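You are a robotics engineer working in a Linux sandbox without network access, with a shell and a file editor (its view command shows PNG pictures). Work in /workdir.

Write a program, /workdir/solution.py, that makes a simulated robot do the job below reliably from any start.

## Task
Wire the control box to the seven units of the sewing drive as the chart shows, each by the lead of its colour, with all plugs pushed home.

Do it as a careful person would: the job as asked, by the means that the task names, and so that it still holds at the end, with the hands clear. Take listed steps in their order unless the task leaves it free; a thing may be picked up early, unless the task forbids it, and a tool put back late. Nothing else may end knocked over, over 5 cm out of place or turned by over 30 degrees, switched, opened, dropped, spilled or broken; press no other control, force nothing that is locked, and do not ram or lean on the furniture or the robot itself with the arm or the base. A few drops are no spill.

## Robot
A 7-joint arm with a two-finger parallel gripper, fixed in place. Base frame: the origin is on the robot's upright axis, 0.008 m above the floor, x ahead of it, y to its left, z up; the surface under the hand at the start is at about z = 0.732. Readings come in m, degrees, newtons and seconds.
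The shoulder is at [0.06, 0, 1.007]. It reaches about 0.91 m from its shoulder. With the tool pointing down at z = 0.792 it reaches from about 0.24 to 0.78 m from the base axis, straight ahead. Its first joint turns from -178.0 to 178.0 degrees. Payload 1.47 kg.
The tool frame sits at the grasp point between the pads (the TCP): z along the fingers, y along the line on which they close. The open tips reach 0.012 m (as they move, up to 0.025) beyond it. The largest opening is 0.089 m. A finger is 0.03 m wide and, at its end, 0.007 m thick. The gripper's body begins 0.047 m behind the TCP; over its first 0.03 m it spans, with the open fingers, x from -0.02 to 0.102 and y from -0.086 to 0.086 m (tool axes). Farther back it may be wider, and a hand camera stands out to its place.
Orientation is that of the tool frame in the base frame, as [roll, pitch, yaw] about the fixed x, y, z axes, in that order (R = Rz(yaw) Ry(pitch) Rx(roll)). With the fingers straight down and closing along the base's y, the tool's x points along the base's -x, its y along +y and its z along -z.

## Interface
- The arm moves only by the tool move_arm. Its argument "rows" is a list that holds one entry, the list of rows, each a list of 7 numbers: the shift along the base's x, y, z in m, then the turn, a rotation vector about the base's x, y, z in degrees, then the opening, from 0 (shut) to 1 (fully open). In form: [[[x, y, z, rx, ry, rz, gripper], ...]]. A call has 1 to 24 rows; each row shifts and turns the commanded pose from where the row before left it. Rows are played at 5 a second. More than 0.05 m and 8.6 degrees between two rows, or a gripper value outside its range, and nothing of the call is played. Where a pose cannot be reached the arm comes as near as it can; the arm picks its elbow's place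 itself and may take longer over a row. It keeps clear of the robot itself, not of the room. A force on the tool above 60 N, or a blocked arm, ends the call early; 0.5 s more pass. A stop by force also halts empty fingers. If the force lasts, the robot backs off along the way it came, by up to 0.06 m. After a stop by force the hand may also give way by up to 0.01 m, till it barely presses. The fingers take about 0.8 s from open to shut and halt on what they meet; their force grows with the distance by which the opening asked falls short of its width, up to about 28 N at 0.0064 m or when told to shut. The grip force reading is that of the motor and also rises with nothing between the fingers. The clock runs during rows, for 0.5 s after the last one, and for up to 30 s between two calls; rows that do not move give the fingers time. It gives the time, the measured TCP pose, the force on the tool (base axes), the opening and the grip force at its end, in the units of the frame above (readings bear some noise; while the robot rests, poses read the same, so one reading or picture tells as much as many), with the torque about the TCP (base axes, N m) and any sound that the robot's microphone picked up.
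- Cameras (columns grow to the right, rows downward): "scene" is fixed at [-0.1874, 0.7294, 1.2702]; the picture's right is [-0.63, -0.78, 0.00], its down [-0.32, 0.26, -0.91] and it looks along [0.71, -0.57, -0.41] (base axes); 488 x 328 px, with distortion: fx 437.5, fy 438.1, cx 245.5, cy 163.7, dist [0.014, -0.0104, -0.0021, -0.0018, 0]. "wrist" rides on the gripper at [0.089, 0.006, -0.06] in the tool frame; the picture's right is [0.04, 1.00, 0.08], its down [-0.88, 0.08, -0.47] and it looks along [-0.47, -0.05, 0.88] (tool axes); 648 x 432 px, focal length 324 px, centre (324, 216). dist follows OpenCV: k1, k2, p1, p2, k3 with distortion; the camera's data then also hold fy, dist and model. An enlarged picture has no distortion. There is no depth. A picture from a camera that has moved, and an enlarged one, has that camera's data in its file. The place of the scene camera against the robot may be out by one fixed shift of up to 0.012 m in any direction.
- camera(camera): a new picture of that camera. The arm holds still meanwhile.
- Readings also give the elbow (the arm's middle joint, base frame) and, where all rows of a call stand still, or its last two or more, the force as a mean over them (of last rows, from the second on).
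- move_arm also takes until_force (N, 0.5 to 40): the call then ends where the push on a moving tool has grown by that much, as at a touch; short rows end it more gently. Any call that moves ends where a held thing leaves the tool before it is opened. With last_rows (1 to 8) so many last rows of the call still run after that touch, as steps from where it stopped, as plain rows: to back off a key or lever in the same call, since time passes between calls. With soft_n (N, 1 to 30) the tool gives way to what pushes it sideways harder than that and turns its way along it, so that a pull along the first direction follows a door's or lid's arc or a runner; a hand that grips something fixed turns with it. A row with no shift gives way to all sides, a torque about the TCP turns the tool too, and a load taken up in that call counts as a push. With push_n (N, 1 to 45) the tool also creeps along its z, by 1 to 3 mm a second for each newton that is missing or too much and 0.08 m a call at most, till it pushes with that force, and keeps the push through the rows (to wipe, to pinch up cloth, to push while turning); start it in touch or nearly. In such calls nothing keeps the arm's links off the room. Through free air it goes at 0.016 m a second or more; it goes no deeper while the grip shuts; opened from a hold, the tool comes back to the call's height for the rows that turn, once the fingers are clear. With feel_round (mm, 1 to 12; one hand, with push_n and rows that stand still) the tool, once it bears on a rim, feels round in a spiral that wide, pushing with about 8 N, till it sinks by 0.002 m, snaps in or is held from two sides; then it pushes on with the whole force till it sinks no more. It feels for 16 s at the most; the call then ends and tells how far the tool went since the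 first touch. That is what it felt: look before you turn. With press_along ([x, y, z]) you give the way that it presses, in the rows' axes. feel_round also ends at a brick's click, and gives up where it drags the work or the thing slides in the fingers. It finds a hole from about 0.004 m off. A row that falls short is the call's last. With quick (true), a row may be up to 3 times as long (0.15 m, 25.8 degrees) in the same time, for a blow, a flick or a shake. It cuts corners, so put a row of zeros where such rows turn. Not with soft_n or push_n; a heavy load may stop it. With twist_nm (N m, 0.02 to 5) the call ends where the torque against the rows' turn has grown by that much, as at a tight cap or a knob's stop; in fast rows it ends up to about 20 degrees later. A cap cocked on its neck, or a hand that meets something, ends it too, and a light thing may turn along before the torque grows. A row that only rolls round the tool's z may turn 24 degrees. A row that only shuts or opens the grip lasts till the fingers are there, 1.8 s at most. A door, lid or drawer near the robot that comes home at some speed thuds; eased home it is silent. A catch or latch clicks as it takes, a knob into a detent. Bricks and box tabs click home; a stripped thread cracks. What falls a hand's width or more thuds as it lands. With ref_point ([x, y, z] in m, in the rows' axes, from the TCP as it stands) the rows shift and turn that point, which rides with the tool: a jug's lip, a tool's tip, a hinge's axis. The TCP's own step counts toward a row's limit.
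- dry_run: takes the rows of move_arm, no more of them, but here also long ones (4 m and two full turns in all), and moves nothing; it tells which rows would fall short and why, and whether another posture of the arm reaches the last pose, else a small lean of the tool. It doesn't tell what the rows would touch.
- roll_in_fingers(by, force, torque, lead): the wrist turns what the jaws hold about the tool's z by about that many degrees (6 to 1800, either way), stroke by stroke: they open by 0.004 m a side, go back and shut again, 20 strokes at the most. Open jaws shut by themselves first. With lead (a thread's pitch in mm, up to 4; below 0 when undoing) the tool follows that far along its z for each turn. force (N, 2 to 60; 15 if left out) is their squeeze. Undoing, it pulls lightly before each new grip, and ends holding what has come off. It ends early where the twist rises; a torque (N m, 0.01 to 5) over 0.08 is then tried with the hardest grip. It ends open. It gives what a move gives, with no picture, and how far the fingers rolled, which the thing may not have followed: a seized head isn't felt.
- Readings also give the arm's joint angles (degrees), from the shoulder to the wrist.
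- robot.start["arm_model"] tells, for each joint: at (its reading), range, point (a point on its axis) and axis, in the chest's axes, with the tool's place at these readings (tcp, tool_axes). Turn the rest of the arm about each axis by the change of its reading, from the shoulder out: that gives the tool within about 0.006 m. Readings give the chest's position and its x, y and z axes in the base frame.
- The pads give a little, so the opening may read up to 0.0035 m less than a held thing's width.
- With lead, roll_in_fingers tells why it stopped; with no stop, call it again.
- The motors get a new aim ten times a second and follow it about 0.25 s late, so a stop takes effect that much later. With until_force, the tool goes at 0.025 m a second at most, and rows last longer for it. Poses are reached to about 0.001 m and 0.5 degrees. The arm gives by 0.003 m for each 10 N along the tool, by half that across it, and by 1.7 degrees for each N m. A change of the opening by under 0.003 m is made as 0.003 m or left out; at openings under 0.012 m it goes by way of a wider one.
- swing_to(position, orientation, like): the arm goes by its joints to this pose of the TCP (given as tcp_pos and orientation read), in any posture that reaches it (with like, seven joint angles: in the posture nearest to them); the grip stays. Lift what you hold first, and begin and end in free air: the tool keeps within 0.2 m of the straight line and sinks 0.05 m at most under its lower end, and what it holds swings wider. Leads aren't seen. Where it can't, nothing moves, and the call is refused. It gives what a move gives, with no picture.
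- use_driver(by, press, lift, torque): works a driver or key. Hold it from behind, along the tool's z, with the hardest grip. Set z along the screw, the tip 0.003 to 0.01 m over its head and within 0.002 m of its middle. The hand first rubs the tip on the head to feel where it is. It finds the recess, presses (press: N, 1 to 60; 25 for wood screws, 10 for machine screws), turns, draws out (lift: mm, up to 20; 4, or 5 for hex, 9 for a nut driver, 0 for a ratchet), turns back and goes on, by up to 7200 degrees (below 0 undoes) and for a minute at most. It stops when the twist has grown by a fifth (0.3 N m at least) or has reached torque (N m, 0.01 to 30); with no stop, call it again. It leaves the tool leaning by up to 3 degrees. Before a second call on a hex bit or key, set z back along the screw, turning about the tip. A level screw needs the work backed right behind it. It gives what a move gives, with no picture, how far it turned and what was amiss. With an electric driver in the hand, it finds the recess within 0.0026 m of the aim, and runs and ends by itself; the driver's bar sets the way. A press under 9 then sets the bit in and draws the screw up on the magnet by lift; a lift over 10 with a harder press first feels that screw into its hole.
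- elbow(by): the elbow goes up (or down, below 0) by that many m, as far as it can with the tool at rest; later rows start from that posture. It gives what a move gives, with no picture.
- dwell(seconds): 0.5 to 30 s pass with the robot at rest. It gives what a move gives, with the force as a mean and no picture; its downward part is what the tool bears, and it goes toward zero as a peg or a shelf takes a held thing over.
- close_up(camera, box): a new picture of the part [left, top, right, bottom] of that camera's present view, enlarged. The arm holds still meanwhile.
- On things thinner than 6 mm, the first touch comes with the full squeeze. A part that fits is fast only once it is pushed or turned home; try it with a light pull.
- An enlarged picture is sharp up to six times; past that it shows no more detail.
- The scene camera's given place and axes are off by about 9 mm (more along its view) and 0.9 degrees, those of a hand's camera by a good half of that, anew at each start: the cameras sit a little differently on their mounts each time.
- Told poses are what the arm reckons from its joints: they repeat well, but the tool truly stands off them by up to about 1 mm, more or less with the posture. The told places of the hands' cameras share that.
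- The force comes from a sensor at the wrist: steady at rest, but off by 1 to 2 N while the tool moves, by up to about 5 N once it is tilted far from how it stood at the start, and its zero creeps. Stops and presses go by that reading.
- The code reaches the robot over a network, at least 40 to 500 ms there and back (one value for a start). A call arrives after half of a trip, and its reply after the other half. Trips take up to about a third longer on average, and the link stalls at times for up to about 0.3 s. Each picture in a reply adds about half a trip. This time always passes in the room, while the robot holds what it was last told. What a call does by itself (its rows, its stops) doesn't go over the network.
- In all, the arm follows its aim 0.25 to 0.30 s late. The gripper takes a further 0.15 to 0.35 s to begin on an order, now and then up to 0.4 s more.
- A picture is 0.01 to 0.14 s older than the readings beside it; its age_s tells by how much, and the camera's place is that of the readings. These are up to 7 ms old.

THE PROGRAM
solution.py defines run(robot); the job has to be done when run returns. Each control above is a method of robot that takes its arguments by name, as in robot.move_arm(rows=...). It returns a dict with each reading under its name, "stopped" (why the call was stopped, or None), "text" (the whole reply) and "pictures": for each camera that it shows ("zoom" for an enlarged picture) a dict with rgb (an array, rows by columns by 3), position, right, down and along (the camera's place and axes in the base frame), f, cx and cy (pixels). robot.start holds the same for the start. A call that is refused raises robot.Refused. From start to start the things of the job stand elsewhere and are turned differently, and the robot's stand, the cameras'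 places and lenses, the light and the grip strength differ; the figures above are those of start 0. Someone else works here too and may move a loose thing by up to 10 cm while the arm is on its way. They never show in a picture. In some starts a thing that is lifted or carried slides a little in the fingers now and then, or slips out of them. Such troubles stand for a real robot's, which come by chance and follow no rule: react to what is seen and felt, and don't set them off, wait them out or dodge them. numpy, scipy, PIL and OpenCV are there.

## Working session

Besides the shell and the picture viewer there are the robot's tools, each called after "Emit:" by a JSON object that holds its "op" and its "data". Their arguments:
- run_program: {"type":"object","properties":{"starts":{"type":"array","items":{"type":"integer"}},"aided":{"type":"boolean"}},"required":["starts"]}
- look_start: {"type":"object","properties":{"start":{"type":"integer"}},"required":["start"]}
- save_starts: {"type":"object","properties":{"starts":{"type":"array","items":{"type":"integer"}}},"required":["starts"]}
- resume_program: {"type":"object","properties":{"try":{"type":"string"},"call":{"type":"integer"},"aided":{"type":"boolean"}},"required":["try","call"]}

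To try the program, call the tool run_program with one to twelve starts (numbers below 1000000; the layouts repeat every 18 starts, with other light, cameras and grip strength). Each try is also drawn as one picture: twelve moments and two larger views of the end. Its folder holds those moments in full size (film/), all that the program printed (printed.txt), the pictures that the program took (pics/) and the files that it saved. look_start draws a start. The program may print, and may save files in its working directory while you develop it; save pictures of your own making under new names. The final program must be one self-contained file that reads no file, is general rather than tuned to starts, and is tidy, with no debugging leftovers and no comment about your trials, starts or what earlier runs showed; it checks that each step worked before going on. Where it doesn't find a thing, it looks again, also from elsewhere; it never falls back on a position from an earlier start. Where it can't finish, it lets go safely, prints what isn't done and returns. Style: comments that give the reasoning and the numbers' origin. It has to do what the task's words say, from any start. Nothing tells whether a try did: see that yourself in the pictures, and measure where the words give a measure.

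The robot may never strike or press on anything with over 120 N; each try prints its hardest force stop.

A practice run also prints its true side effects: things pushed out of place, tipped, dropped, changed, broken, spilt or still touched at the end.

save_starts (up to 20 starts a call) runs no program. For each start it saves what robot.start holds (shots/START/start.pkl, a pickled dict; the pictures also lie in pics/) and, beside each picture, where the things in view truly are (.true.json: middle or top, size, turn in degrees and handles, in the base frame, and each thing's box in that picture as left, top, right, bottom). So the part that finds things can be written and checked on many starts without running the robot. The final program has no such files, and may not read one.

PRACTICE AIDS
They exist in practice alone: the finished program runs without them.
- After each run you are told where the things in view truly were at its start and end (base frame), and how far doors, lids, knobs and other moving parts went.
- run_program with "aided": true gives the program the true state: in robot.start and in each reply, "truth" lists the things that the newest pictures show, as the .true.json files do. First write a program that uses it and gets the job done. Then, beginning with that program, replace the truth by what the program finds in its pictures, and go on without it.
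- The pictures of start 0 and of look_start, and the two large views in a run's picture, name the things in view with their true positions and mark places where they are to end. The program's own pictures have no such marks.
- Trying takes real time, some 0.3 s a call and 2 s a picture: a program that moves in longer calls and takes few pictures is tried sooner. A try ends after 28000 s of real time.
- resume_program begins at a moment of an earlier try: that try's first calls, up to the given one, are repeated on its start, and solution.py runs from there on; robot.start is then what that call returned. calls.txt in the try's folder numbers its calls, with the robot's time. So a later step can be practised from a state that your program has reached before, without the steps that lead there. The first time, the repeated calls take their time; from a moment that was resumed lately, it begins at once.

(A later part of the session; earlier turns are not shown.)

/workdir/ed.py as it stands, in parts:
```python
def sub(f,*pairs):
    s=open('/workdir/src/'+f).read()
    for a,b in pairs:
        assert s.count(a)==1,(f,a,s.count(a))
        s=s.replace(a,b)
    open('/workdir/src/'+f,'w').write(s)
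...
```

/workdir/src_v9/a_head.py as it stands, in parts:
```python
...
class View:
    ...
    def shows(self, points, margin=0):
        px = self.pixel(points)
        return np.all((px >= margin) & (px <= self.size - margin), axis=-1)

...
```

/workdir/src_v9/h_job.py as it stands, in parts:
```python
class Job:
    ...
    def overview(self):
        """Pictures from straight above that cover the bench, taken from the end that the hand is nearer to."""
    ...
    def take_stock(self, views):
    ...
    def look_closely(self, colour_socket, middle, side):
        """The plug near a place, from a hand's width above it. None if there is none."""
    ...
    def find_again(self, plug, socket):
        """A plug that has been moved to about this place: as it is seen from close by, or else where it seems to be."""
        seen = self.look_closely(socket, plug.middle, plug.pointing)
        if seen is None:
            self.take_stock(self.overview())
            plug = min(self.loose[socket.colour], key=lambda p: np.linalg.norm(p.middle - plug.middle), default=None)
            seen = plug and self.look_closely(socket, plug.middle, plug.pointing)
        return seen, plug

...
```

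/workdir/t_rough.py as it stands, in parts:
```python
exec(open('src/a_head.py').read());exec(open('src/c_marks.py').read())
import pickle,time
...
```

```bash
cd /workdir && cat src/f_hold.py; cat ed.py
```

```text
class Hold:
    """How a plug sits between the fingers: its shoulder in the tool frame, and the hand's lean when the plug is level."""

    def __init__(self, plug, shoulder, pitch, roll=0.0):
        self.plug, self.shoulder, self.pitch, self.roll = plug, shoulder, pitch, roll

    @classmethod
    def from_bench(cls, plug, grasp, place, width=0.0):
        """After a grasp that has left the TCP at this place and the fingers this far open. They push the plug into their middle."""
        on_corner = plug.kind == "flat" and (width > plug.width + 0.001 or grasp.roll != 0)   # that lifts its axis by 2 mm
        shoulder = np.array([*plug.shoulder[:2], grasp.bench.origin[2] + plug.height / 2 + 0.002 * on_corner]) - place
        closing = grasp.axes[:, 1]
        return cls(plug, grasp.axes.T @ (shoulder - plug.across * (shoulder @ closing) / (plug.across @ closing)), grasp.pitch)

    @classmethod
    def by_corner(cls, plug, behind, below, pitch, roll):
        """With the front corner of the finger tips that far behind the shoulder and below the plug's axis."""
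        return cls(plug, CORNER + turn((0, -1, 0), pitch) @ (behind, 0, -below), pitch, roll)

    @property
    def ahead(self):
        return turn((0, -1, 0), self.pitch)[:, 0]

    @property
    def overhang(self):
        """How far the shoulder is ahead of the fingers."""
        return (self.shoulder - CORNER) @ self.ahead

    def rolls_at(self, bench, socket):
        """The hand's rolls at which the plug goes in: any for a round plug, but a flat pin jams if it is over 4 degrees off."""
        if self.plug.kind != "flat":
            return socket.outward * np.arange(0.0, 31.0, 5.0)
        # Past 30 degrees a finger would meet a plug in the next port, past 38 a knuckle one in the next unit, past 44 the camera the housing.
        beside = np.sign(self.roll) * (bench.locate(socket.place)[0] - np.array(bench.plugged))
        most = (30, 38, 44)[np.searchsorted((0.05, 0.12), beside[beside > 0.01].min(initial=1.0))]
        return [self.roll + off for off in (0, -1.5, 1.5, -3, 3) if abs(self.roll + off) <= most]

    def seat(self, arm, bench, socket, spare=0.012):
        """The hand's place and roll with the plug home, or None if that is out of reach."""
        for roll in self.rolls_at(bench, socket):
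            axes = hand_axes(bench.facing, leaning(self.pitch, roll))
            if arm.spare_reach(socket.place - axes @ self.shoulder, axes) > spare:
                return socket.place - axes @ self.shoulder, roll
        return None

    def front_edges(self):
        """The edges of the pin and the shoulder that the camera sees, as short strokes: along, aside, up."""
        length, width, height, tip_width, tip_height = self.plug.size * np.array(PINS[self.plug.kind])

        def arc(along, diameter, reach, count):
            angles = np.radians(np.linspace(-reach, reach, count))
            return np.stack([along + 0 * angles, diameter / 2 * np.sin(angles), diameter / 2 * np.cos(angles)], 1)

        if self.plug.kind == "flat":
            top, creases = height / 2, ((0, height), (length - NOSE, height), (length, tip_height), (length, -tip_height))
            lines = [np.linspace((along, -0.4 * tip_width, up / 2), (along, 0.4 * tip_width, up / 2), 8) for along, up in creases]
        else:
            top, lines = 0.0, [arc(0, self.plug.width, 145, 24), arc(0, width, 80, 8), arc(length, tip_width, 180, 15)]
        lines += [np.linspace((0.002, aside, top), (length - NOSE, aside, top), 6) for aside in (-width / 2, width / 2)]
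        return np.concatenate([np.stack([line[:-1], line[1:]], 1) for line in lines])

    def measure(self, view, place, axes, width):
        """Fit those edges to a picture, as the plug may have lain aslant or slid. Returns whether they fit.

        A flat plug may also be rolled, as far as the width between the fingers allows.
        """
        flat, by_corners = self.plug.kind == "flat", width > self.plug.width + 0.001
        picture = cv2.GaussianBlur(np.log(view.rgb + np.float32(30)), (0, 0), 0.8)
        shoulder, across, edges = place + axes @ self.shoulder, axes[:, 1], self.front_edges()
        ray = unit(shoulder - view.place)
        slides = np.stack([np.cross(across, ray), across, ray])

        def scores(poses):
            pitch = np.radians(poses[:, 3:4])
            ahead = np.cos(pitch) * axes[:, 0] + np.sin(pitch) * axes[:, 2]
            frames = turn((1, 0, 0), -poses[:, 4:]) @ np.stack([ahead, across + 0 * ahead, np.cross(across, ahead)], 1)
            points = (shoulder + poses[:, :3] @ slides)[:, None, None] + edges @ frames[:, None]
            strokes = view.pixel(points) - 0.5
            normals = (strokes[:, :, 1] - strokes[:, :, 0])[..., ::-1] * (1, -1)
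            normals *= 1.5 / np.linalg.norm(normals, axis=-1, keepdims=True)
            one, other = (cv2.remap(picture, (strokes.mean(2) + way * normals).astype(np.float32), None, cv2.INTER_LINEAR) for way in (-1, 1))
            contrast = np.linalg.norm(one - other, axis=-1)
            # The lower rim of an end face that is seen edge on would count the upper one twice. Small tilts are likelier than large.
            facing = np.einsum("pek,pk->pe", view.place - points[:, :, 0], ahead) / np.linalg.norm(view.place - shoulder)
            contrast[(edges[:, :, 2].max(1) < -1e-4) & (facing < 0.09)] = 0.1
            merit = (contrast / (contrast + 0.15)).mean(1) - 0.002 * np.maximum(0, np.abs(poses[:, 3] - self.pitch) - 4)
            span = np.abs(frames[:, 1:] @ across) @ (self.plug.width, self.plug.height)
            return merit - 100 * flat * np.maximum(0, np.abs(span - width) - 0.0004)   # the opening reads to 0.4 mm

        def best_near(pose, steps, counts):
            poses = pose + np.stack(np.meshgrid(*(np.arange(-n, n + 1) * step for step, n in zip(steps, counts))), -1).reshape(-1, 5)
            return poses[scores(poses).argmax()]

        fits = []
        for farther, roll in [(0, roll) for roll in range(-75, 76, 10)] if by_corners else ((-0.002, 0), (0.001, 0)):
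            pose = best_near(np.array([0, 0, farther, self.pitch, roll]), (2e-4, 2.5e-4, 0, 2, 0), (30, 3, 0, 13, 0))
            for size in (1, 1, 0.5):
                pose = best_near(pose, size * np.array([8e-5, 8e-5, 1e-3, 1, 1.5]), (2, 2, 2, 3, 2 * (self.plug.kind == "flat")))
            fits.append(pose)
        merits = scores(np.array(fits))
        pose = fits[merits.argmax()]
        log("held", self.plug.colour, pose[:3] * 1e3, pose[3] - self.pitch, float(merits.max()), pose[4])  # DEV
        # The distance is too uncertain to use. Of all the slides that look alike, one along the plug is likeliest.
        self.dev = (shoulder + pose[:3] @ slides, merits, fits)  # DEV
        self.shoulder = self.shoulder + self.ahead * pose[0] / (axes @ self.ahead @ slides[0])
        self.pitch, self.roll = pose[3], pose[4] * (abs(pose[4]) > 3.5)   # less is the fit's own scatter
        return merits.max() > 0.5   # edges that are all in place give 0.55 to 0.8
def sub(f,*pairs):
    s=open('/workdir/src/'+f).read()
    for a,b in pairs:
        assert s.count(a)==1,(f,a,s.count(a))
        s=s.replace(a,b)
    open('/workdir/src/'+f,'w').write(s)
def cut(f,a,b,new):
    """replace from the start of a up to the start of b (b None: to the end)"""
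    s=open('/workdir/src/'+f).read()
    assert s.count(a)==1,(f,a,s.count(a))
    i=s.index(a);j=len(s) if b is None else s.index(b,i+1)
    open('/workdir/src/'+f,'w').write(s[:i]+new+s[j:])
```

```bash
cd /workdir && cat > /tmp/e.py <<'EOF'
from ed import *
sub('h_job.py',('''        seen = self.look_closely(socket, plug.middle, plug.pointing)
        if seen is None:
            self.take_stock(self.overview())
            plug = min(''','''        self.take_stock(self.overview())   # its cord has moved too, and has pushed others about
        seen = self.look_closely(socket, plug.middle, plug.pointing)
        if seen is None:
            plug = min('''))
s=open('src/a_head.py').read()
doc='''"""Wire the control box to the seven units of the sewing drive, as its chart shows.

Survey  finds the fourteen sockets and reads the chart. The pins are 3 to 11 mm wide and the hand's camera sits
        several millimetres off its told place, so the camera is first calibrated on the box's own print.
Scene   sorts a picture of the bench by colour and finds the plugs in it; Layout joins the pictures into a map.
Grasp   tells where the fingers have room on the bench, and Hold how a plug sits between them.
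Hand    picks a plug up, looks at it in the fingers, feels for the hole and pushes till the plug snaps home.
Job     looks the bench over before every step, frees plugs that can't be had where they lie, and checks that
        those in their sockets are still home.

Lengths are in metres, angles in degrees and forces in newtons.
"""
'''
open('src/a_head.py','w').write(doc+s)
EOF
python3 -c "import sys;sys.path.insert(0,'.');exec(open('/tmp/e.py').read())"
cat > final.sh <<'EOF'
#!/bin/sh
# builds the tidy file (no DEV lines) into $1
cd /workdir && python3 - "$1" <<'PY'
import glob,re,sys,ast
t=''.join(open(f).read() for f in sorted(glob.glob('src/*.py')) if 'z_dev' not in f)
t=''.join(l for l in t.splitlines(True) if '# DEV' not in l)
t=re.sub(r'\n{4,}','\n\n\n',t)
lines=t.split('\n');out=[]
for i,l in enumerate(lines):
    prev=next((p for p in reversed(out) if p),None)
    top=l and not l[0].isspace()
    if top and prev is not None and out[-1]=='' and i>14 and (l.startswith(('def ','class ')) or prev[0].isspace()):
        while out[-1]=='': out.pop()
        out+=['','']
    out.append(l)
t='\n'.join(out).rstrip()+'\n'
ast.parse(t)
open(sys.argv[1],'w').write(t)
PY
EOF
chmod +x final.sh; ./final.sh /tmp/final.py; wc /tmp/final.py; awk '{print length}' /tmp/final.py | sort -n | awk '{a[int($1/20)*20]++} END{for(k in a) print k,a[k]}' | sort -n; python3 -m black --version; python3 -m autopep8 --version; python3 -m yapf --version; ./build.sh
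```

```text
  1875  13455 108543 /tmp/final.py
0 342
20 402
40 299
60 252
80 244
100 205
120 104
140 26
160 1
python3.13: No module named black
python3.13: No module named autopep8
python3.13: No module named yapf
```

Emit:
{"op": "run_program", "data": {"starts": [91,92,95,99,100,102,104,115,119,132,133,150]}}

```text
start 91: the program ran to its end; ended at 2901 s after 1644 calls; force stops 0; side effects: none; picture: runs/049_start91/film.png
truly, at the start (base frame, m): blue lead middle [0.411, 0.346, 0.742]; blue plug middle [0.486, 0.586, 0.744], turned -34.0 degrees; blue plug middle [0.427, 0.105, 0.744], turned -151.0 degrees; green lead middle [0.554, 0.266, 0.741]; green plug middle [0.584, 0.512, 0.744], turned 14.0 degrees; green plug middle [0.515, 0.02, 0.744], turned -173.0 degrees; yellow lead middle [0.353, 0.339, 0.742]; yellow plug middle [0.33, 0.583, 0.744], turned 38.0 degrees; yellow plug middle [0.308, 0.088, 0.745], turned 162.0 degrees; red lead middle [0.518, 0.177, 0.742]; red plug middle [0.579, 0.404, 0.744], turned -36.0 degrees; red plug middle [0.531, -0.064, 0.744], turned 153.0 degrees; white lead middle [0.33, 0.233, 0.741]; white plug middle [0.328, 0.488, 0.744], turned 0.0 degrees; white plug middle [0.329, -0.022, 0.744], turned -180.0 degrees; orange lead middle [0.426, 0.262, 0.743]
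truly, at the end (base frame, m): blue lead middle [0.547, 0.464, 0.769]; blue plug middle [0.632, 0.631, 0.781], turned -95.0 degrees; blue plug middle [0.601, 0.359, 0.781], turned -95.0 degrees; green lead middle [0.483, 0.364, 0.754]; green plug middle [0.611, 0.443, 0.781], turned -96.0 degrees; green plug middle [0.598, 0.326, 0.781], turned -96.0 degrees; yellow lead middle [0.39, 0.375, 0.748]; yellow plug middle [0.256, 0.456, 0.621], turned 55.0 degrees; yellow plug middle [0.594, 0.292, 0.781], turned -96.0 degrees; red lead middle [0.469, 0.164, 0.754]; red plug middle [0.588, 0.26, 0.78], turned -97.0 degrees; red plug middle [0.558, -0.003, 0.78], turned -98.0 degrees; white lead middle [0.498, 0.126, 0.772]; white plug middle [0.585, 0.227, 0.781], turned -98.0 degrees; white plug middle [0.55, -0.078, 0.781], turned -98.0 degrees; orange lead middle [0.521, 0.23, 0.769]
Not done: the yellow lead is not in the unit for port 3.

start 92: the program ran to its end; ended at 1465 s after 904 calls; force stops 0; side effects: none; picture: runs/049_start92/film.png
truly, at the start (base frame, m): blue lead middle [0.51, 0.142, 0.751]; blue plug middle [0.478, 0.388, 0.754], turned 28.0 degrees; blue plug middle [0.51, -0.109, 0.754], turned 168.0 degrees; green lead middle [0.6, -0.077, 0.753]; green plug middle [0.658, 0.167, 0.754], turned -34.0 degrees; green plug middle [0.548, -0.324, 0.754], turned 153.0 degrees; yellow lead middle [0.426, 0.058, 0.751]; yellow plug middle [0.455, 0.313, 0.754], turned -10.0 degrees; yellow plug middle [0.364, -0.189, 0.754], turned 156.0 degrees; red lead middle [0.501, -0.114, 0.751]; red plug middle [0.475, 0.121, 0.754], turned 28.0 degrees; red plug middle [0.465, -0.348, 0.754], turned -150.0 degrees; white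 lead middle [0.38, 0.006, 0.751]; white plug middle [0.43, 0.252, 0.754], turned -4.0 degrees; white plug middle [0.342, -0.242, 0.754], turned -173.0 degrees; orange lead middle [0.578, -0.003, 0.751]
truly, at the end (base frame, m): blue lead middle [0.602, 0.197, 0.771]; blue plug middle [0.686, 0.384, 0.791], turned -94.0 degrees; blue plug middle [0.662, 0.113, 0.791], turned -94.0 degrees; green lead middle [0.539, 0.137, 0.766]; green plug middle [0.669, 0.195, 0.791], turned 84.0 degrees; green plug middle [0.659, 0.079, 0.791], turned 86.0 degrees; yellow lead middle [0.543, 0.173, 0.77]; yellow plug middle [0.677, 0.279, 0.791], turned -95.0 degrees; yellow plug middle [0.656, 0.045, 0.791], turned -95.0 degrees; red lead middle [0.553, -0.077, 0.764]; red plug middle [0.651, 0.011, 0.791], turned -96.0 degrees; red plug middle [0.627, -0.253, 0.791], turned -95.0 degrees; white lead middle [0.529, -0.16, 0.768]; white plug middle [0.648, -0.024, 0.791], turned -95.0 degrees; white plug middle [0.62, -0.328, 0.791], turned -95.0 degrees; orange lead middle [0.562, -0.049, 0.767]

start 95: the program ran to its end; ended at 1658 s after 983 calls; force stops 0; side effects: none; picture: runs/049_start95/film.png
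truly, at the start (base frame, m): blue lead middle [0.427, 0.231, 0.739]; blue plug middle [0.523, 0.462, 0.741], turned -29.0 degrees; blue plug middle [0.394, -0.019, 0.741], turned 175.0 degrees; green lead middle [0.527, 0.122, 0.739]; green plug middle [0.514, 0.365, 0.741], turned 10.0 degrees; green plug middle [0.563, -0.126, 0.741], turned -171.0 degrees; yellow lead middle [0.374, 0.284, 0.738]; yellow plug middle [0.384, 0.542, 0.741], turned -3.0 degrees; yellow plug middle [0.36, 0.027, 0.741], turned 177.0 degrees; red lead middle [0.548, 0.006, 0.738]; red plug middle [0.588, 0.254, 0.741], turned -9.0 degrees; white lead middle [0.297, 0.053, 0.738]; white plug middle [0.3, 0.298, 0.741], turned -18.0 degrees; white plug middle [0.336, -0.196, 0.741], turned -162.0 degrees; orange lead middle [0.475, 0.262, 0.738]; orange plug middle [0.475, 0.506, 0.741], turned -22.0 degrees
truly, at the end (base frame, m): blue lead middle [0.48, 0.379, 0.754]; blue plug middle [0.606, 0.511, 0.777], turned -94.0 degrees; blue plug middle [0.59, 0.238, 0.778], turned -94.0 degrees; green lead middle [0.499, 0.213, 0.756]; green plug middle [0.595, 0.321, 0.777], turned -94.0 degrees; green plug middle [0.588, 0.204, 0.778], turned -93.0 degrees; yellow lead middle [0.47, 0.298, 0.757]; yellow plug middle [0.6, 0.406, 0.777], turned -93.0 degrees; yellow plug middle [0.586, 0.17, 0.778], turned -94.0 degrees; red lead middle [0.485, 0.05, 0.757]; red plug middle [0.582, 0.136, 0.777], turned -94.0 degrees; red plug middle [0.566, -0.127, 0.777], turned -95.0 degrees; white lead middle [0.464, -0.037, 0.754]; white plug middle [0.58, 0.103, 0.778], turned -94.0 degrees; white plug middle [0.562, -0.203, 0.777], turned -93.0 degrees; orange lead middle [0.49, 0.09, 0.758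]

start 99: the program ran to its end; ended at 1551 s after 736 calls; force stops 0; side effects: none; picture: runs/049_start99/film.png
truly, at the start (base frame, m): blue lead middle [0.427, 0.112, 0.746]; blue plug middle [0.41, 0.355, 0.75], turned 11.0 degrees; blue plug middle [0.425, -0.125, 0.749], turned -145.0 degrees; green lead middle [0.484, -0.012, 0.748]; green plug middle [0.563, 0.207, 0.749], turned -59.0 degrees; green plug middle [0.454, -0.264, 0.749], turned 167.0 degrees; yellow lead middle [0.372, 0.174, 0.746]; yellow plug middle [0.387, 0.432, 0.749], turned -4.0 degrees; yellow plug middle [0.383, -0.083, 0.749], turned -169.0 degrees; red lead middle [0.509, 0.084, 0.746]; red plug middle [0.509, 0.335, 0.749], turned -9.0 degrees; red plug middle [0.565, -0.155, 0.749], turned 176.0 degrees; white lead middle [0.338, 0.097, 0.746]; white plug middle [0.327, 0.353, 0.749], turned 2.0 degrees; white plug middle [0.348, -0.159, 0.749], turned -175.0 degrees; orange lead middle [0.478, 0.146, 0.746]
truly, at the end (base frame, m): blue lead middle [0.519, 0.243, 0.774]; blue plug middle [0.606, 0.428, 0.787], turned -92.0 degrees; blue plug middle [0.591, 0.159, 0.787], turned -93.0 degrees; green lead middle [0.506, 0.158, 0.77]; green plug middle [0.596, 0.239, 0.787], turned -93.0 degrees; green plug middle [0.589, 0.124, 0.787], turned -93.0 degrees; yellow lead middle [0.47, 0.216, 0.764]; yellow plug middle [0.601, 0.323, 0.787], turned -93.0 degrees; yellow plug middle [0.587, 0.089, 0.787], turned -93.0 degrees; red lead middle [0.495, -0.031, 0.769]; red plug middle [0.583, 0.054, 0.787], turned -96.0 degrees; red plug middle [0.568, -0.21, 0.787], turned -94.0 degrees; white lead middle [0.462, -0.128, 0.764]; white plug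 middle [0.581, 0.019, 0.787], turned -93.0 degrees; white plug middle [0.564, -0.285, 0.787], turned -93.0 degrees; orange lead middle [0.495, 0.004, 0.766]

start 100: the program ran to its end; ended at 2049 s after 1209 calls; force stops 0; side effects: none; picture: runs/049_start100/film.png
truly, at the start (base frame, m): blue lead middle [0.325, 0.506, 0.747]; blue plug middle [0.124, 0.644, 0.747], turned 37.0 degrees; blue plug middle [0.501, 0.367, 0.747], turned -171.0 degrees; green lead middle [0.536, 0.362, 0.745]; green plug middle [0.384, 0.571, 0.747], turned 32.0 degrees; green plug middle [0.696, 0.16, 0.747], turned -141.0 degrees; yellow lead middle [0.273, 0.355, 0.744]; yellow plug middle [0.074, 0.52, 0.747], turned 46.0 degrees; yellow plug middle [0.452, 0.172, 0.747], turned -155.0 degrees; red lead middle [0.448, 0.362, 0.745]; red plug middle [0.303, 0.574, 0.747], turned 37.0 degrees; red plug middle [0.595, 0.153, 0.747], turned -143.0 degrees; white lead middle [0.347, 0.238, 0.744]; white plug middle [0.145, 0.383, 0.747], turned 47.0 degrees; white plug middle [0.509, 0.054, 0.747], turned -152.0 degrees; orange lead middle [0.475, 0.418, 0.745]
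truly, at the end (base frame, m): blue lead middle [0.28, 0.544, 0.759]; blue plug middle [0.247, 0.725, 0.786], turned -48.0 degrees; blue plug middle [0.427, 0.525, 0.786], turned -46.0 degrees; green lead middle [0.328, 0.449, 0.757]; green plug middle [0.375, 0.584, 0.786], turned -48.0 degrees; green plug middle [0.451, 0.499, 0.786], turned -49.0 degrees; yellow lead middle [0.307, 0.473, 0.763]; yellow plug middle [0.318, 0.647, 0.786], turned -48.0 degrees; yellow plug middle [0.475, 0.473, 0.786], turned -48.0 degrees; red lead middle [0.502, 0.263, 0.761]; red plug middle [0.497, 0.445, 0.786], turned -48.0 degrees; red plug middle [0.675, 0.248, 0.785], turned -48.0 degrees; white lead middle [0.553, 0.224, 0.765]; white plug middle [0.521, 0.419, 0.786], turned -48.0 degrees; white plug middle [0.725, 0.192, 0.786], turned -48.0 degrees; orange lead middle [0.481, 0.378, 0.769]

start 102: the program ran to its end; ended at 2865 s after 1706 calls; force stops 0; side effects: none; picture: runs/049_start102/film.png
truly, at the start (base frame, m): blue lead middle [0.198, 0.525, 0.74]; blue plug middle [0.022, 0.712, 0.743], turned 43.0 degrees; blue plug middle [0.371, 0.335, 0.743], turned -137.0 degrees; green lead middle [0.348, 0.56, 0.74]; green plug middle [0.184, 0.74, 0.743], turned 34.0 degrees; green plug middle [0.478, 0.358, 0.743], turned 165.0 degrees; yellow lead middle [0.187, 0.429, 0.74]; yellow plug middle [-0.013, 0.579, 0.743], turned 58.0 degrees; yellow plug middle [0.361, 0.252, 0.743], turned -105.0 degrees; red lead middle [0.282, 0.466, 0.74]; red plug middle [0.087, 0.591, 0.743], turned 90.0 degrees; red plug middle [0.453, 0.287, 0.743], turned -124.0 degrees; white lead middle [0.238, 0.299, 0.74]; white plug middle [0.077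, 0.493, 0.743], turned 27.0 degrees; white plug middle [0.4, 0.104, 0.743], turned -153.0 degrees; orange lead middle [0.292, 0.497, 0.74]
truly, at the end (base frame, m): blue lead middle [0.191, 0.621, 0.759]; blue plug middle [0.19, 0.802, 0.779], turned -49.0 degrees; blue plug middle [0.369, 0.594, 0.779], turned -50.0 degrees; green lead middle [0.311, 0.499, 0.767]; green plug middle [0.314, 0.658, 0.779], turned -49.0 degrees; green plug middle [0.391, 0.569, 0.779], turned -49.0 degrees; yellow lead middle [0.236, 0.559, 0.76]; yellow plug middle [0.259, 0.723, 0.779], turned -49.0 degrees; yellow plug middle [0.413, 0.543, 0.779], turned -50.0 degrees; red lead middle [0.464, 0.368, 0.768]; red plug middle [0.433, 0.517, 0.779], turned 132.0 degrees; red plug middle [0.605, 0.316, 0.778], turned 128.0 degrees; white lead middle [0.423, 0.264, 0.749]; white plug middle [0.196, 0.371, 0.743], turned 57.0 degrees; white plug middle [0.654, 0.259, 0.779], turned -50.0 degrees; orange lead middle [0.478, 0.347, 0.767]
Not done: the white lead is not in port 5.

start 104: the program ran to its end; ended at 1572 s after 1171 calls; force stops 0; side effects: none; picture: runs/049_start104/film.png
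truly, at the start (base frame, m): blue lead middle [0.268, 0.34, 0.741]; blue plug middle [0.045, 0.461, 0.745], turned 54.0 degrees; blue plug middle [0.462, 0.184, 0.745], turned -142.0 degrees; green lead middle [0.513, 0.346, 0.742]; green plug middle [0.317, 0.505, 0.744], turned 65.0 degrees; green plug middle [0.683, 0.156, 0.744], turned -147.0 degrees; yellow lead middle [0.193, 0.319, 0.742]; yellow plug middle [-0.012, 0.475, 0.744], turned 52.0 degrees; yellow plug middle [0.388, 0.154, 0.744], turned -143.0 degrees; red lead middle [0.54, 0.275, 0.742]; red plug middle [0.351, 0.432, 0.745], turned 60.0 degrees; red plug middle [0.701, 0.09, 0.744], turned -159.0 degrees; white lead middle [0.231, 0.2, 0.741]; white plug middle [0.074, 0.379, 0.744], turned -3.0 degrees; white plug middle [0.419, 0.031, 0.744], turned -135.0 degrees; orange lead middle [0.325, 0.434, 0.741]
truly, at the end (base frame, m): blue lead middle [0.207, 0.477, 0.758]; blue plug middle [0.194, 0.655, 0.782], turned -43.0 degrees; blue plug middle [0.39, 0.467, 0.782], turned -44.0 degrees; green lead middle [0.326, 0.387, 0.756]; green plug middle [0.331, 0.523, 0.782], turned -43.0 degrees; green plug middle [0.415, 0.443, 0.782], turned -43.0 degrees; yellow lead middle [0.271, 0.409, 0.759]; yellow plug middle [0.27, 0.582, 0.782], turned -43.0 degrees; yellow plug middle [0.44, 0.419, 0.782], turned -44.0 degrees; red lead middle [0.482, 0.231, 0.753]; red plug middle [0.463, 0.394, 0.782], turned -44.0 degrees; red plug middle [0.654, 0.21, 0.782], turned -43.0 degrees; white lead middle [0.524, 0.181, 0.76]; white plug middle [0.488, 0.369, 0.782], turned -43.0 degrees; white plug middle [0.708, 0.158, 0.782], turned -44.0 degrees; orange lead middle [0.452, 0.245, 0.754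]

start 115: the program ran to its end; ended at 1368 s after 833 calls; force stops 0; side effects: none; picture: runs/049_start115/film.png
truly, at the start (base frame, m): blue lead middle [0.498, 0.202, 0.741]; blue plug middle [0.483, 0.455, 0.745], turned 3.0 degrees; blue plug middle [0.49, -0.05, 0.744], turned -171.0 degrees; green lead middle [0.581, 0.18, 0.741]; green plug middle [0.538, 0.435, 0.744], turned 9.0 degrees; green plug middle [0.62, -0.075, 0.744], turned -171.0 degrees; yellow lead middle [0.393, 0.24, 0.741]; yellow plug middle [0.352, 0.487, 0.744], turned -8.0 degrees; yellow plug middle [0.407, -0.012, 0.744], turned 167.0 degrees; red lead middle [0.536, 0.077, 0.741]; red plug middle [0.567, 0.331, 0.744], turned 2.0 degrees; red plug middle [0.498, -0.176, 0.744], turned 172.0 degrees; white lead middle [0.304, 0.057, 0.736]; white plug middle [0.343, 0.28, 0.744], turned -68.0 degrees; white plug middle [0.384, -0.178, 0.744], turned -149.0 degrees; orange lead middle [0.516, 0.311, 0.742]
truly, at the end (base frame, m): blue lead middle [0.482, 0.415, 0.757]; blue plug middle [0.591, 0.556, 0.782], turned -86.0 degrees; blue plug middle [0.608, 0.286, 0.782], turned -87.0 degrees; green lead middle [0.568, 0.25, 0.759]; green plug middle [0.604, 0.366, 0.782], turned -86.0 degrees; green plug middle [0.611, 0.251, 0.782], turned -87.0 degrees; yellow lead middle [0.483, 0.323, 0.758]; yellow plug middle [0.598, 0.451, 0.782], turned -87.0 degrees; yellow plug middle [0.613, 0.216, 0.782], turned -86.0 degrees; red lead middle [0.504, 0.044, 0.756]; red plug middle [0.613, 0.182, 0.782], turned -86.0 degrees; red plug middle [0.629, -0.083, 0.782], turned -86.0 degrees; white lead middle [0.514, -0.023, 0.764]; white plug middle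 [0.615, 0.147, 0.782], turned -86.0 degrees; white plug middle [0.634, -0.158, 0.782], turned -87.0 degrees; orange lead middle [0.502, 0.006, 0.759]

start 119: the program ran to its end; ended at 1774 s after 886 calls; force stops 0; side effects: none; picture: runs/049_start119/film.png
truly, at the start (base frame, m): blue lead middle [0.207, 0.506, 0.754]; blue plug middle [0.03, 0.656, 0.755], turned 16.0 degrees; blue plug middle [0.438, 0.426, 0.755], turned -123.0 degrees; green lead middle [0.313, 0.438, 0.754]; green plug middle [0.111, 0.593, 0.755], turned 45.0 degrees; green plug middle [0.48, 0.264, 0.755], turned -179.0 degrees; yellow lead middle [0.122, 0.358, 0.753]; yellow plug middle [-0.08, 0.471, 0.755], turned 95.0 degrees; yellow plug middle [0.288, 0.174, 0.755], turned -116.0 degrees; red lead middle [0.305, 0.434, 0.754]; red plug middle [0.166, 0.642, 0.755], turned 58.0 degrees; red plug middle [0.448, 0.224, 0.755], turned -157.0 degrees; white lead middle [0.245, 0.256, 0.752]; white plug middle [0.036, 0.402, 0.755], turned 55.0 degrees; white plug middle [0.452, 0.107, 0.755], turned -125.0 degrees; orange lead middle [0.23, 0.481, 0.753]
truly, at the end (base frame, m): blue lead middle [0.095, 0.595, 0.769]; blue plug middle [0.026, 0.772, 0.791], turned -40.0 degrees; blue plug middle [0.235, 0.594, 0.791], turned -40.0 degrees; green lead middle [0.118, 0.53, 0.767]; green plug middle [0.17, 0.65, 0.791], turned -41.0 degrees; green plug middle [0.26, 0.573, 0.791], turned -40.0 degrees; yellow lead middle [0.162, 0.526, 0.773]; yellow plug middle [0.106, 0.705, 0.792], turned -41.0 degrees; yellow plug middle [0.286, 0.551, 0.792], turned -40.0 degrees; red lead middle [0.352, 0.364, 0.765]; red plug middle [0.31, 0.528, 0.791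], turned -41.0 degrees; red plug middle [0.512, 0.356, 0.791], turned -39.0 degrees; white lead middle [0.37, 0.349, 0.772]; white plug middle [0.335, 0.506, 0.791], turned -41.0 degrees; white plug middle [0.569, 0.308, 0.791], turned -41.0 degrees; orange lead middle [0.328, 0.416, 0.768]

start 132: the program ran to its end; ended at 1154 s after 771 calls; force stops 0; side effects: none; picture: runs/049_start132/film.png
truly, at the start (base frame, m): blue lead middle [0.406, 0.38, 0.743]; blue plug middle [0.299, 0.61, 0.746], turned 25.0 degrees; blue plug middle [0.58, 0.211, 0.746], turned -106.0 degrees; green lead middle [0.487, 0.399, 0.743]; green plug middle [0.353, 0.602, 0.746], turned 14.0 degrees; green plug middle [0.622, 0.201, 0.746], turned -174.0 degrees; yellow lead middle [0.29, 0.378, 0.745]; yellow plug middle [0.132, 0.58, 0.746], turned 44.0 degrees; yellow plug middle [0.434, 0.166, 0.746], turned -152.0 degrees; red lead middle [0.398, 0.306, 0.744]; red plug middle [0.243, 0.488, 0.746], turned -3.0 degrees; red plug middle [0.611, 0.175, 0.746], turned -110.0 degrees; white lead middle [0.451, 0.19, 0.745]; white plug middle [0.237, 0.323, 0.746], turned 54.0 degrees; white plug middle [0.671, 0.09, 0.746], turned -90.0 degrees; orange lead middle [0.378, 0.409, 0.746]
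truly, at the end (base frame, m): blue lead middle [0.374, 0.506, 0.77]; blue plug middle [0.306, 0.7, 0.783], turned -50.0 degrees; blue plug middle [0.478, 0.486, 0.783], turned -50.0 degrees; green lead middle [0.451, 0.404, 0.77]; green plug middle [0.426, 0.553, 0.783], turned -50.0 degrees; green plug middle [0.499, 0.461, 0.782], turned -52.0 degrees; yellow lead middle [0.351, 0.449, 0.76]; yellow plug middle [0.372, 0.619, 0.783], turned -51.0 degrees; yellow plug middle [0.521, 0.435, 0.783], turned -51.0 degrees; red lead middle [0.535, 0.229, 0.759]; red plug middle [0.54, 0.408, 0.783], turned -51.0 degrees; red plug middle [0.707, 0.202, 0.782], turned -51.0 degrees; white lead middle [0.576, 0.195, 0.761]; white plug middle [0.561, 0.382, 0.783], turned -51.0 degrees; white plug middle [0.754, 0.144, 0.782], turned -52.0 degrees; orange lead middle [0.508, 0.302, 0.76]

start 133: the program ran to its end; ended at 2155 s after 1328 calls; force stops 0; side effects: none; picture: runs/049_start133/film.png
truly, at the start (base frame, m): blue lead middle [0.497, 0.203, 0.741]; blue plug middle [0.495, 0.455, 0.745], turned -8.0 degrees; blue plug middle [0.491, -0.048, 0.744], turned -168.0 degrees; green lead middle [0.581, 0.18, 0.741]; green plug middle [0.538, 0.435, 0.744], turned 9.0 degrees; green plug middle [0.62, -0.075, 0.744], turned -171.0 degrees; yellow lead middle [0.393, 0.238, 0.741]; yellow plug middle [0.355, 0.481, 0.744], turned -15.0 degrees; yellow plug middle [0.406, -0.012, 0.744], turned 166.0 degrees; red lead middle [0.536, 0.077, 0.741]; red plug middle [0.566, 0.33, 0.744], turned 3.0 degrees; red plug middle [0.498, -0.176, 0.744], turned 172.0 degrees; white lead middle [0.301, 0.067, 0.733]; white plug middle [0.347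, 0.277, 0.745], turned -70.0 degrees; white plug middle [0.378, -0.167, 0.744], turned -158.0 degrees; orange lead middle [0.516, 0.31, 0.742]
truly, at the end (base frame, m): blue lead middle [0.491, 0.393, 0.756]; blue plug middle [0.592, 0.555, 0.782], turned -86.0 degrees; blue plug middle [0.608, 0.285, 0.782], turned -86.0 degrees; green lead middle [0.569, 0.245, 0.759]; green plug middle [0.604, 0.366, 0.782], turned -86.0 degrees; green plug middle [0.611, 0.251, 0.782], turned -87.0 degrees; yellow lead middle [0.485, 0.318, 0.763]; yellow plug middle [0.599, 0.451, 0.782], turned -87.0 degrees; yellow plug middle [0.613, 0.216, 0.782], turned -86.0 degrees; red lead middle [0.505, 0.037, 0.754]; red plug middle [0.613, 0.181, 0.781], turned -86.0 degrees; red plug middle [0.629, -0.083, 0.782], turned -86.0 degrees; white lead middle [0.515, -0.022, 0.762]; white plug middle [0.615, 0.147, 0.782], turned -86.0 degrees; white plug middle [0.634, -0.158, 0.782], turned -87.0 degrees; orange lead middle [0.564, 0.153, 0.774]

start 150: the program ran to its end; ended at 2994 s after 1706 calls; force stops 0; side effects: none; picture: runs/049_start150/film.png
truly, at the start (base frame, m): blue lead middle [0.406, 0.381, 0.743]; blue plug middle [0.299, 0.61, 0.746], turned 24.0 degrees; blue plug middle [0.58, 0.211, 0.746], turned -108.0 degrees; green lead middle [0.487, 0.396, 0.743]; green plug middle [0.353, 0.601, 0.746], turned 13.0 degrees; green plug middle [0.63, 0.195, 0.746], turned -166.0 degrees; yellow lead middle [0.29, 0.377, 0.744]; yellow plug middle [0.13, 0.578, 0.746], turned 44.0 degrees; yellow plug middle [0.433, 0.164, 0.747], turned -152.0 degrees; red lead middle [0.399, 0.306, 0.744]; red plug middle [0.235, 0.485, 0.746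], turned 6.0 degrees; red plug middle [0.613, 0.174, 0.746], turned -111.0 degrees; white lead middle [0.452, 0.19, 0.745]; white plug middle [0.237, 0.324, 0.746], turned 55.0 degrees; white plug middle [0.674, 0.088, 0.746], turned -95.0 degrees; orange lead middle [0.372, 0.409, 0.744]
truly, at the end (base frame, m): blue lead middle [0.356, 0.504, 0.76]; green lead middle [0.372, 0.459, 0.765]; green plug middle [0.425, 0.553, 0.782], turned -51.0 degrees; yellow lead middle [0.384, 0.44, 0.768]; red lead middle [0.539, 0.226, 0.757]; red plug middle [0.707, 0.201, 0.782], turned -50.0 degrees; white lead middle [0.576, 0.195, 0.759]; white plug middle [0.754, 0.143, 0.782], turned -52.0 degrees; orange lead middle [0.51, 0.311, 0.76]; orange plug middle [0.656, 0.264, 0.782], turned -53.0 degrees; purple lead middle [0.44, 0.173, 0.751]; purple plug middle [0.357, 0.079, 0.585], turned -17.0 degrees
Not done: the purple lead is not in the unit for port 7.
```

```bash
cd /workdir; cp -r src src_v10; ./fin 049; ./sq 049 | sed 's/stopped in row[^|]*line, //g; s/c0 w1[0-4][0-9]* =True/./g' | cut -c1-2500
```

```text
049_start100 : 14 seated, least score 0.82 most gap 1.5
049_start102 Not done: the white lead is not in port 5. : 13 seated, least score 0.05 most gap 4.4
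049_start104 : 14 seated, least score 0.75 most gap 1.0
049_start115 : 14 seated, least score 0.75 most gap 1.5
049_start119 : 14 seated, least score 0.83 most gap 2.0
049_start132 : 14 seated, least score 0.85 most gap 1.0
049_start133 : 14 seated, least score 0.73 most gap 2.0
049_start150 Not done: the purple lead is not in the unit for port 7. : 13 seated, least score 0.0 most gap 12.1
049_start91 Not done: the yellow lead is not in the unit for port 3. : 13 seated, least score 0.0 most gap 12.1
049_start92 : 14 seated, least score 0.81 most gap 0.5
049_start95 : 14 seated, least score 0.8 most gap 1.5
049_start99 : 14 seated, least score 0.88 most gap 1.5
-- 049_start100
| c0 cord w016 blind . | c0 body w c0 body w c0 cord w027 . | c0 w117 REAR PUSH =True | c0 body w c0 cord w035 HELD FAST 0.0035 blind c0 cord w031 c0 w c0 body w117 . | c0 body w156 . | c90 body w121 c90 body w121 c90 cord w027 c90 body w121 c90 body w121 c90 cord w027 c0 | c0 body w c0 cord w035 . | c0 cord w027 c0 cord w027 . | c90 body w121 c90 cord w027 . | . | . | . | c0 w117 | . | . | .
-- 049_start102
| . | . | c0 w c0 body w109 . | . | c0 w151 CARRY HIGH 0.014 [0.2, 0.1, -0.1] CARRY FAILED 0.014  | . | c20 w176 | c20 w c0 body w112 c0 w112 c20 cord w036 c90 w067 rolled 53 c90 body w112 c0 | c0 cord w036 blind . | . | c90 cord w028 c90 body w c0 w137 CARRY FAILED 0.0112 None | c0 w c0 cord w028 blind c90 body w c0 w112 c0 cord w028 blind blind c0 w129 CARRY FAILED 0.0112 None | . | c0 w c0 body w112 c0 w c0 cord w028 blind blind c0 w c0 body w112 c0 | . | c0 w c0 body w115 c0 w c0 body w112 c0 w c0 cord w025 blind c90 | c0 w123 c0 cord w025 blind c20 w c20 body w112 c20 w176 w151 | . | c0 w c0 body w c0 w c0 cord w036 HELD FAST 0.0036 SNAG [0.2, 1.7, -1.6] c90 body w168 HELD FAST 0.0171 blind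 blind c20 w c20 | c20 w14 | . | c20 w14 =True | .
-- 049_start104
| c0 body w112 . | c0 cord w029 c0 w116 REAR PUSH =True | c0 w116 REAR PUSH =True | c0 cord w032 c0 w116 REAR PUSH =True | c0 w116 REAR PUSH =True | . | . | c0 w144 | . | . | . | c0 w116 REAR PUSH =True | c0 w112 REAR PUSH =True | c0 w112 REAR PUSH =True | c0 w112 REAR PUSH =True
-- 049_start115
| . | c0 body w112 . | . | c0 body w c0 body w c0 cord w036 . | . | . | . | c0 cord w036 c20 w144 =True | . | . | . | . | . | .
-- 049_start119
| . | c0 body w157 . | . | . | c0 cord w031 HELD FAST 0.0031 blind blind . | c0 body w109 . | c0 w123 . | c0 cord w c0 cord w036 c0 cord w036 . | . | . | . | . | c0 w c0 body w112 . | .
-- 049_start132
| . | . | . | c0 w c0 body w14 . | . | . | . | . | . | . | . | c0 w c0 body w14 . | . | .
-- 049_start133
| . | c0 body w113 . | . | c0 body w c0 cord w035 c0 cord w027 . | . | . | . | c20 w175 CARRY HIGH 0.0175 [1.0, -2.5, -0.6] CARRY FAILED 0.0175  | c0 w168 CARRY HIGH 0.0168 [1.6, -4.0, -0.6] CARRY FAILED 0.0168  SNAG [2.0, -3.5, -1.6] | . | c0 body w144 c0 w144 CARRY HIGH 0.0144 [1.6, -4.4, -0.7] CARRY FAILED 0.0144  | . | c0 w148 CAUGHT [-1.3, -6.4, -1.0] | c0 cord w035 HELD FAST 0.0035 blind c0 w c0 body w144 c0 w175 CARRY HIGH 0.0156 [1.0, -4.6, -0.4] CARRY FAILED 0.0152  | c20 w c0 body w156 c0 w144 CARRY HIGH 0.0144 [1.0, -5.1, -0.7] CARRY FAILED 0.0144  | . | c0 w144 CARRY HIGH 0.0144 [1.1, -5.3, -0.7] CARRY FAILED 0.0144  | . | c20 w144 CARRY HIGH 0.0144 [0.5, -5.6, -0.9] CARRY FAILED 0.0144  | c20 w156 | . | . | .
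-- 049_start150
| . | c0 w111 REAR PUSH =False | RESEAT 0.0107 [0.41, -0.56, 0.42] REAR PUSH | . | c0 body w144 . | . | c0 body w c0 body w107 c0 body w107 . | . | . | . | . | c0 cord w037 blind c0 body w111 . | c0 w c0 body w111 . | c0 cord w022 blind blind c20 w c20 cord w033 c20 w178 w155 REAR PUSH =True | blind blind cord w03 HELD FAST 0.003 blind blind blind blind cord w022 HELD FAST 0.0022 blind blind blind blind cord w022 HELD FAST 0.0022 blind blind blind blind cord w022 HELD FAST 0.0019 blind blind blind blind cord w03 HELD FAST 0.003 blind blind blind blind cord w022 HELD FAST 0.0022 blind blind blind blind | blind blind cord w03 HELD FAST 0.003 blind blind blind blind cord w blind blind blind blind cord w022 HELD FAST 0.0022 blind blind blind blind cord w blind blind blind blind cord w022 HELD FAST 0.0022 blind blind blind blind cord w blind blind blind blind | blind blind cord w03 SNAG [3.2, 1.3, -0.5] SNAG [2.4, 0.5, -2.8] blind blind blind blind cord w033 blind blind blind blind cord w022 HELD FAST 0.0022 blind blind blind blind cord w022 blind blind blind blind cord w blind blind blind blind cord w033 HELD FAST 0.0033 blind blind blind blind
-- 049_start91
| . | c0 body w108 . | . | . | c0 cord w036 . | . | c0 w c0 body w108 . | c0 body w152 c20 w148 =True | . | . | . | . | . | blind blind cord w028 blind blind blind blind cord w028 blind blind blind blind cord w028 blind blind blind blind cord w024 blind blind blind blind cord w024 blind blind blind blind cord w028 blind blind blind blind | blind blind cord w028 blind blind blind blind cord w028 blind blind blind blind cord w028 blind blind blind blind cord w028 blind blind blind blind cord w028 blind blind blind blind cord w028 blind blind blind blind | blind blind cord w028 blind blind blind blind | blind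 blind cord w028 blind blind blind blind cord w028 blind blind blind blind cord w028 blind blind blind blind cord w028 blind blind blind blind cord w028 blind blind blind blind cord w028 blind blind blind blind | blind blind cord w028 blind blind blind blind cord w028 blind blind blind blind cord w028 blind blind blind blind cord w028 blind blind blind blind cord w028 blind blind blind blind cord w028 blind blind blind blind
-- 049_start92
| c0 body w092 c0 body w089 c0 cord w036 . | c0 cord w033 blind . | . | . | . | . | c0 w c0 body w112 . | . | . | . | . | . | . | .
-- 049_start95
| c0 cord w021 c0 w c0 cord w027 blind . | . | . | c0 body w111 c0 body w111 . | . | c0 cord w027 blind blind blind blind | . | c0 body w111 HELD FAST 0.0111 c0 w129 c0 w123 c0 body w111 . | c0 cord w036 . | . | c0 w c0 body w141 . | . | . | . | .
-- 049_start99
| c0 cord w036 blind c0 body w c0 cord w036 blind . | c0 body w115 . | . | c0 cord w036 blind . | . | . | . | . | . | c0 body w148 . | . | . | . | .
```

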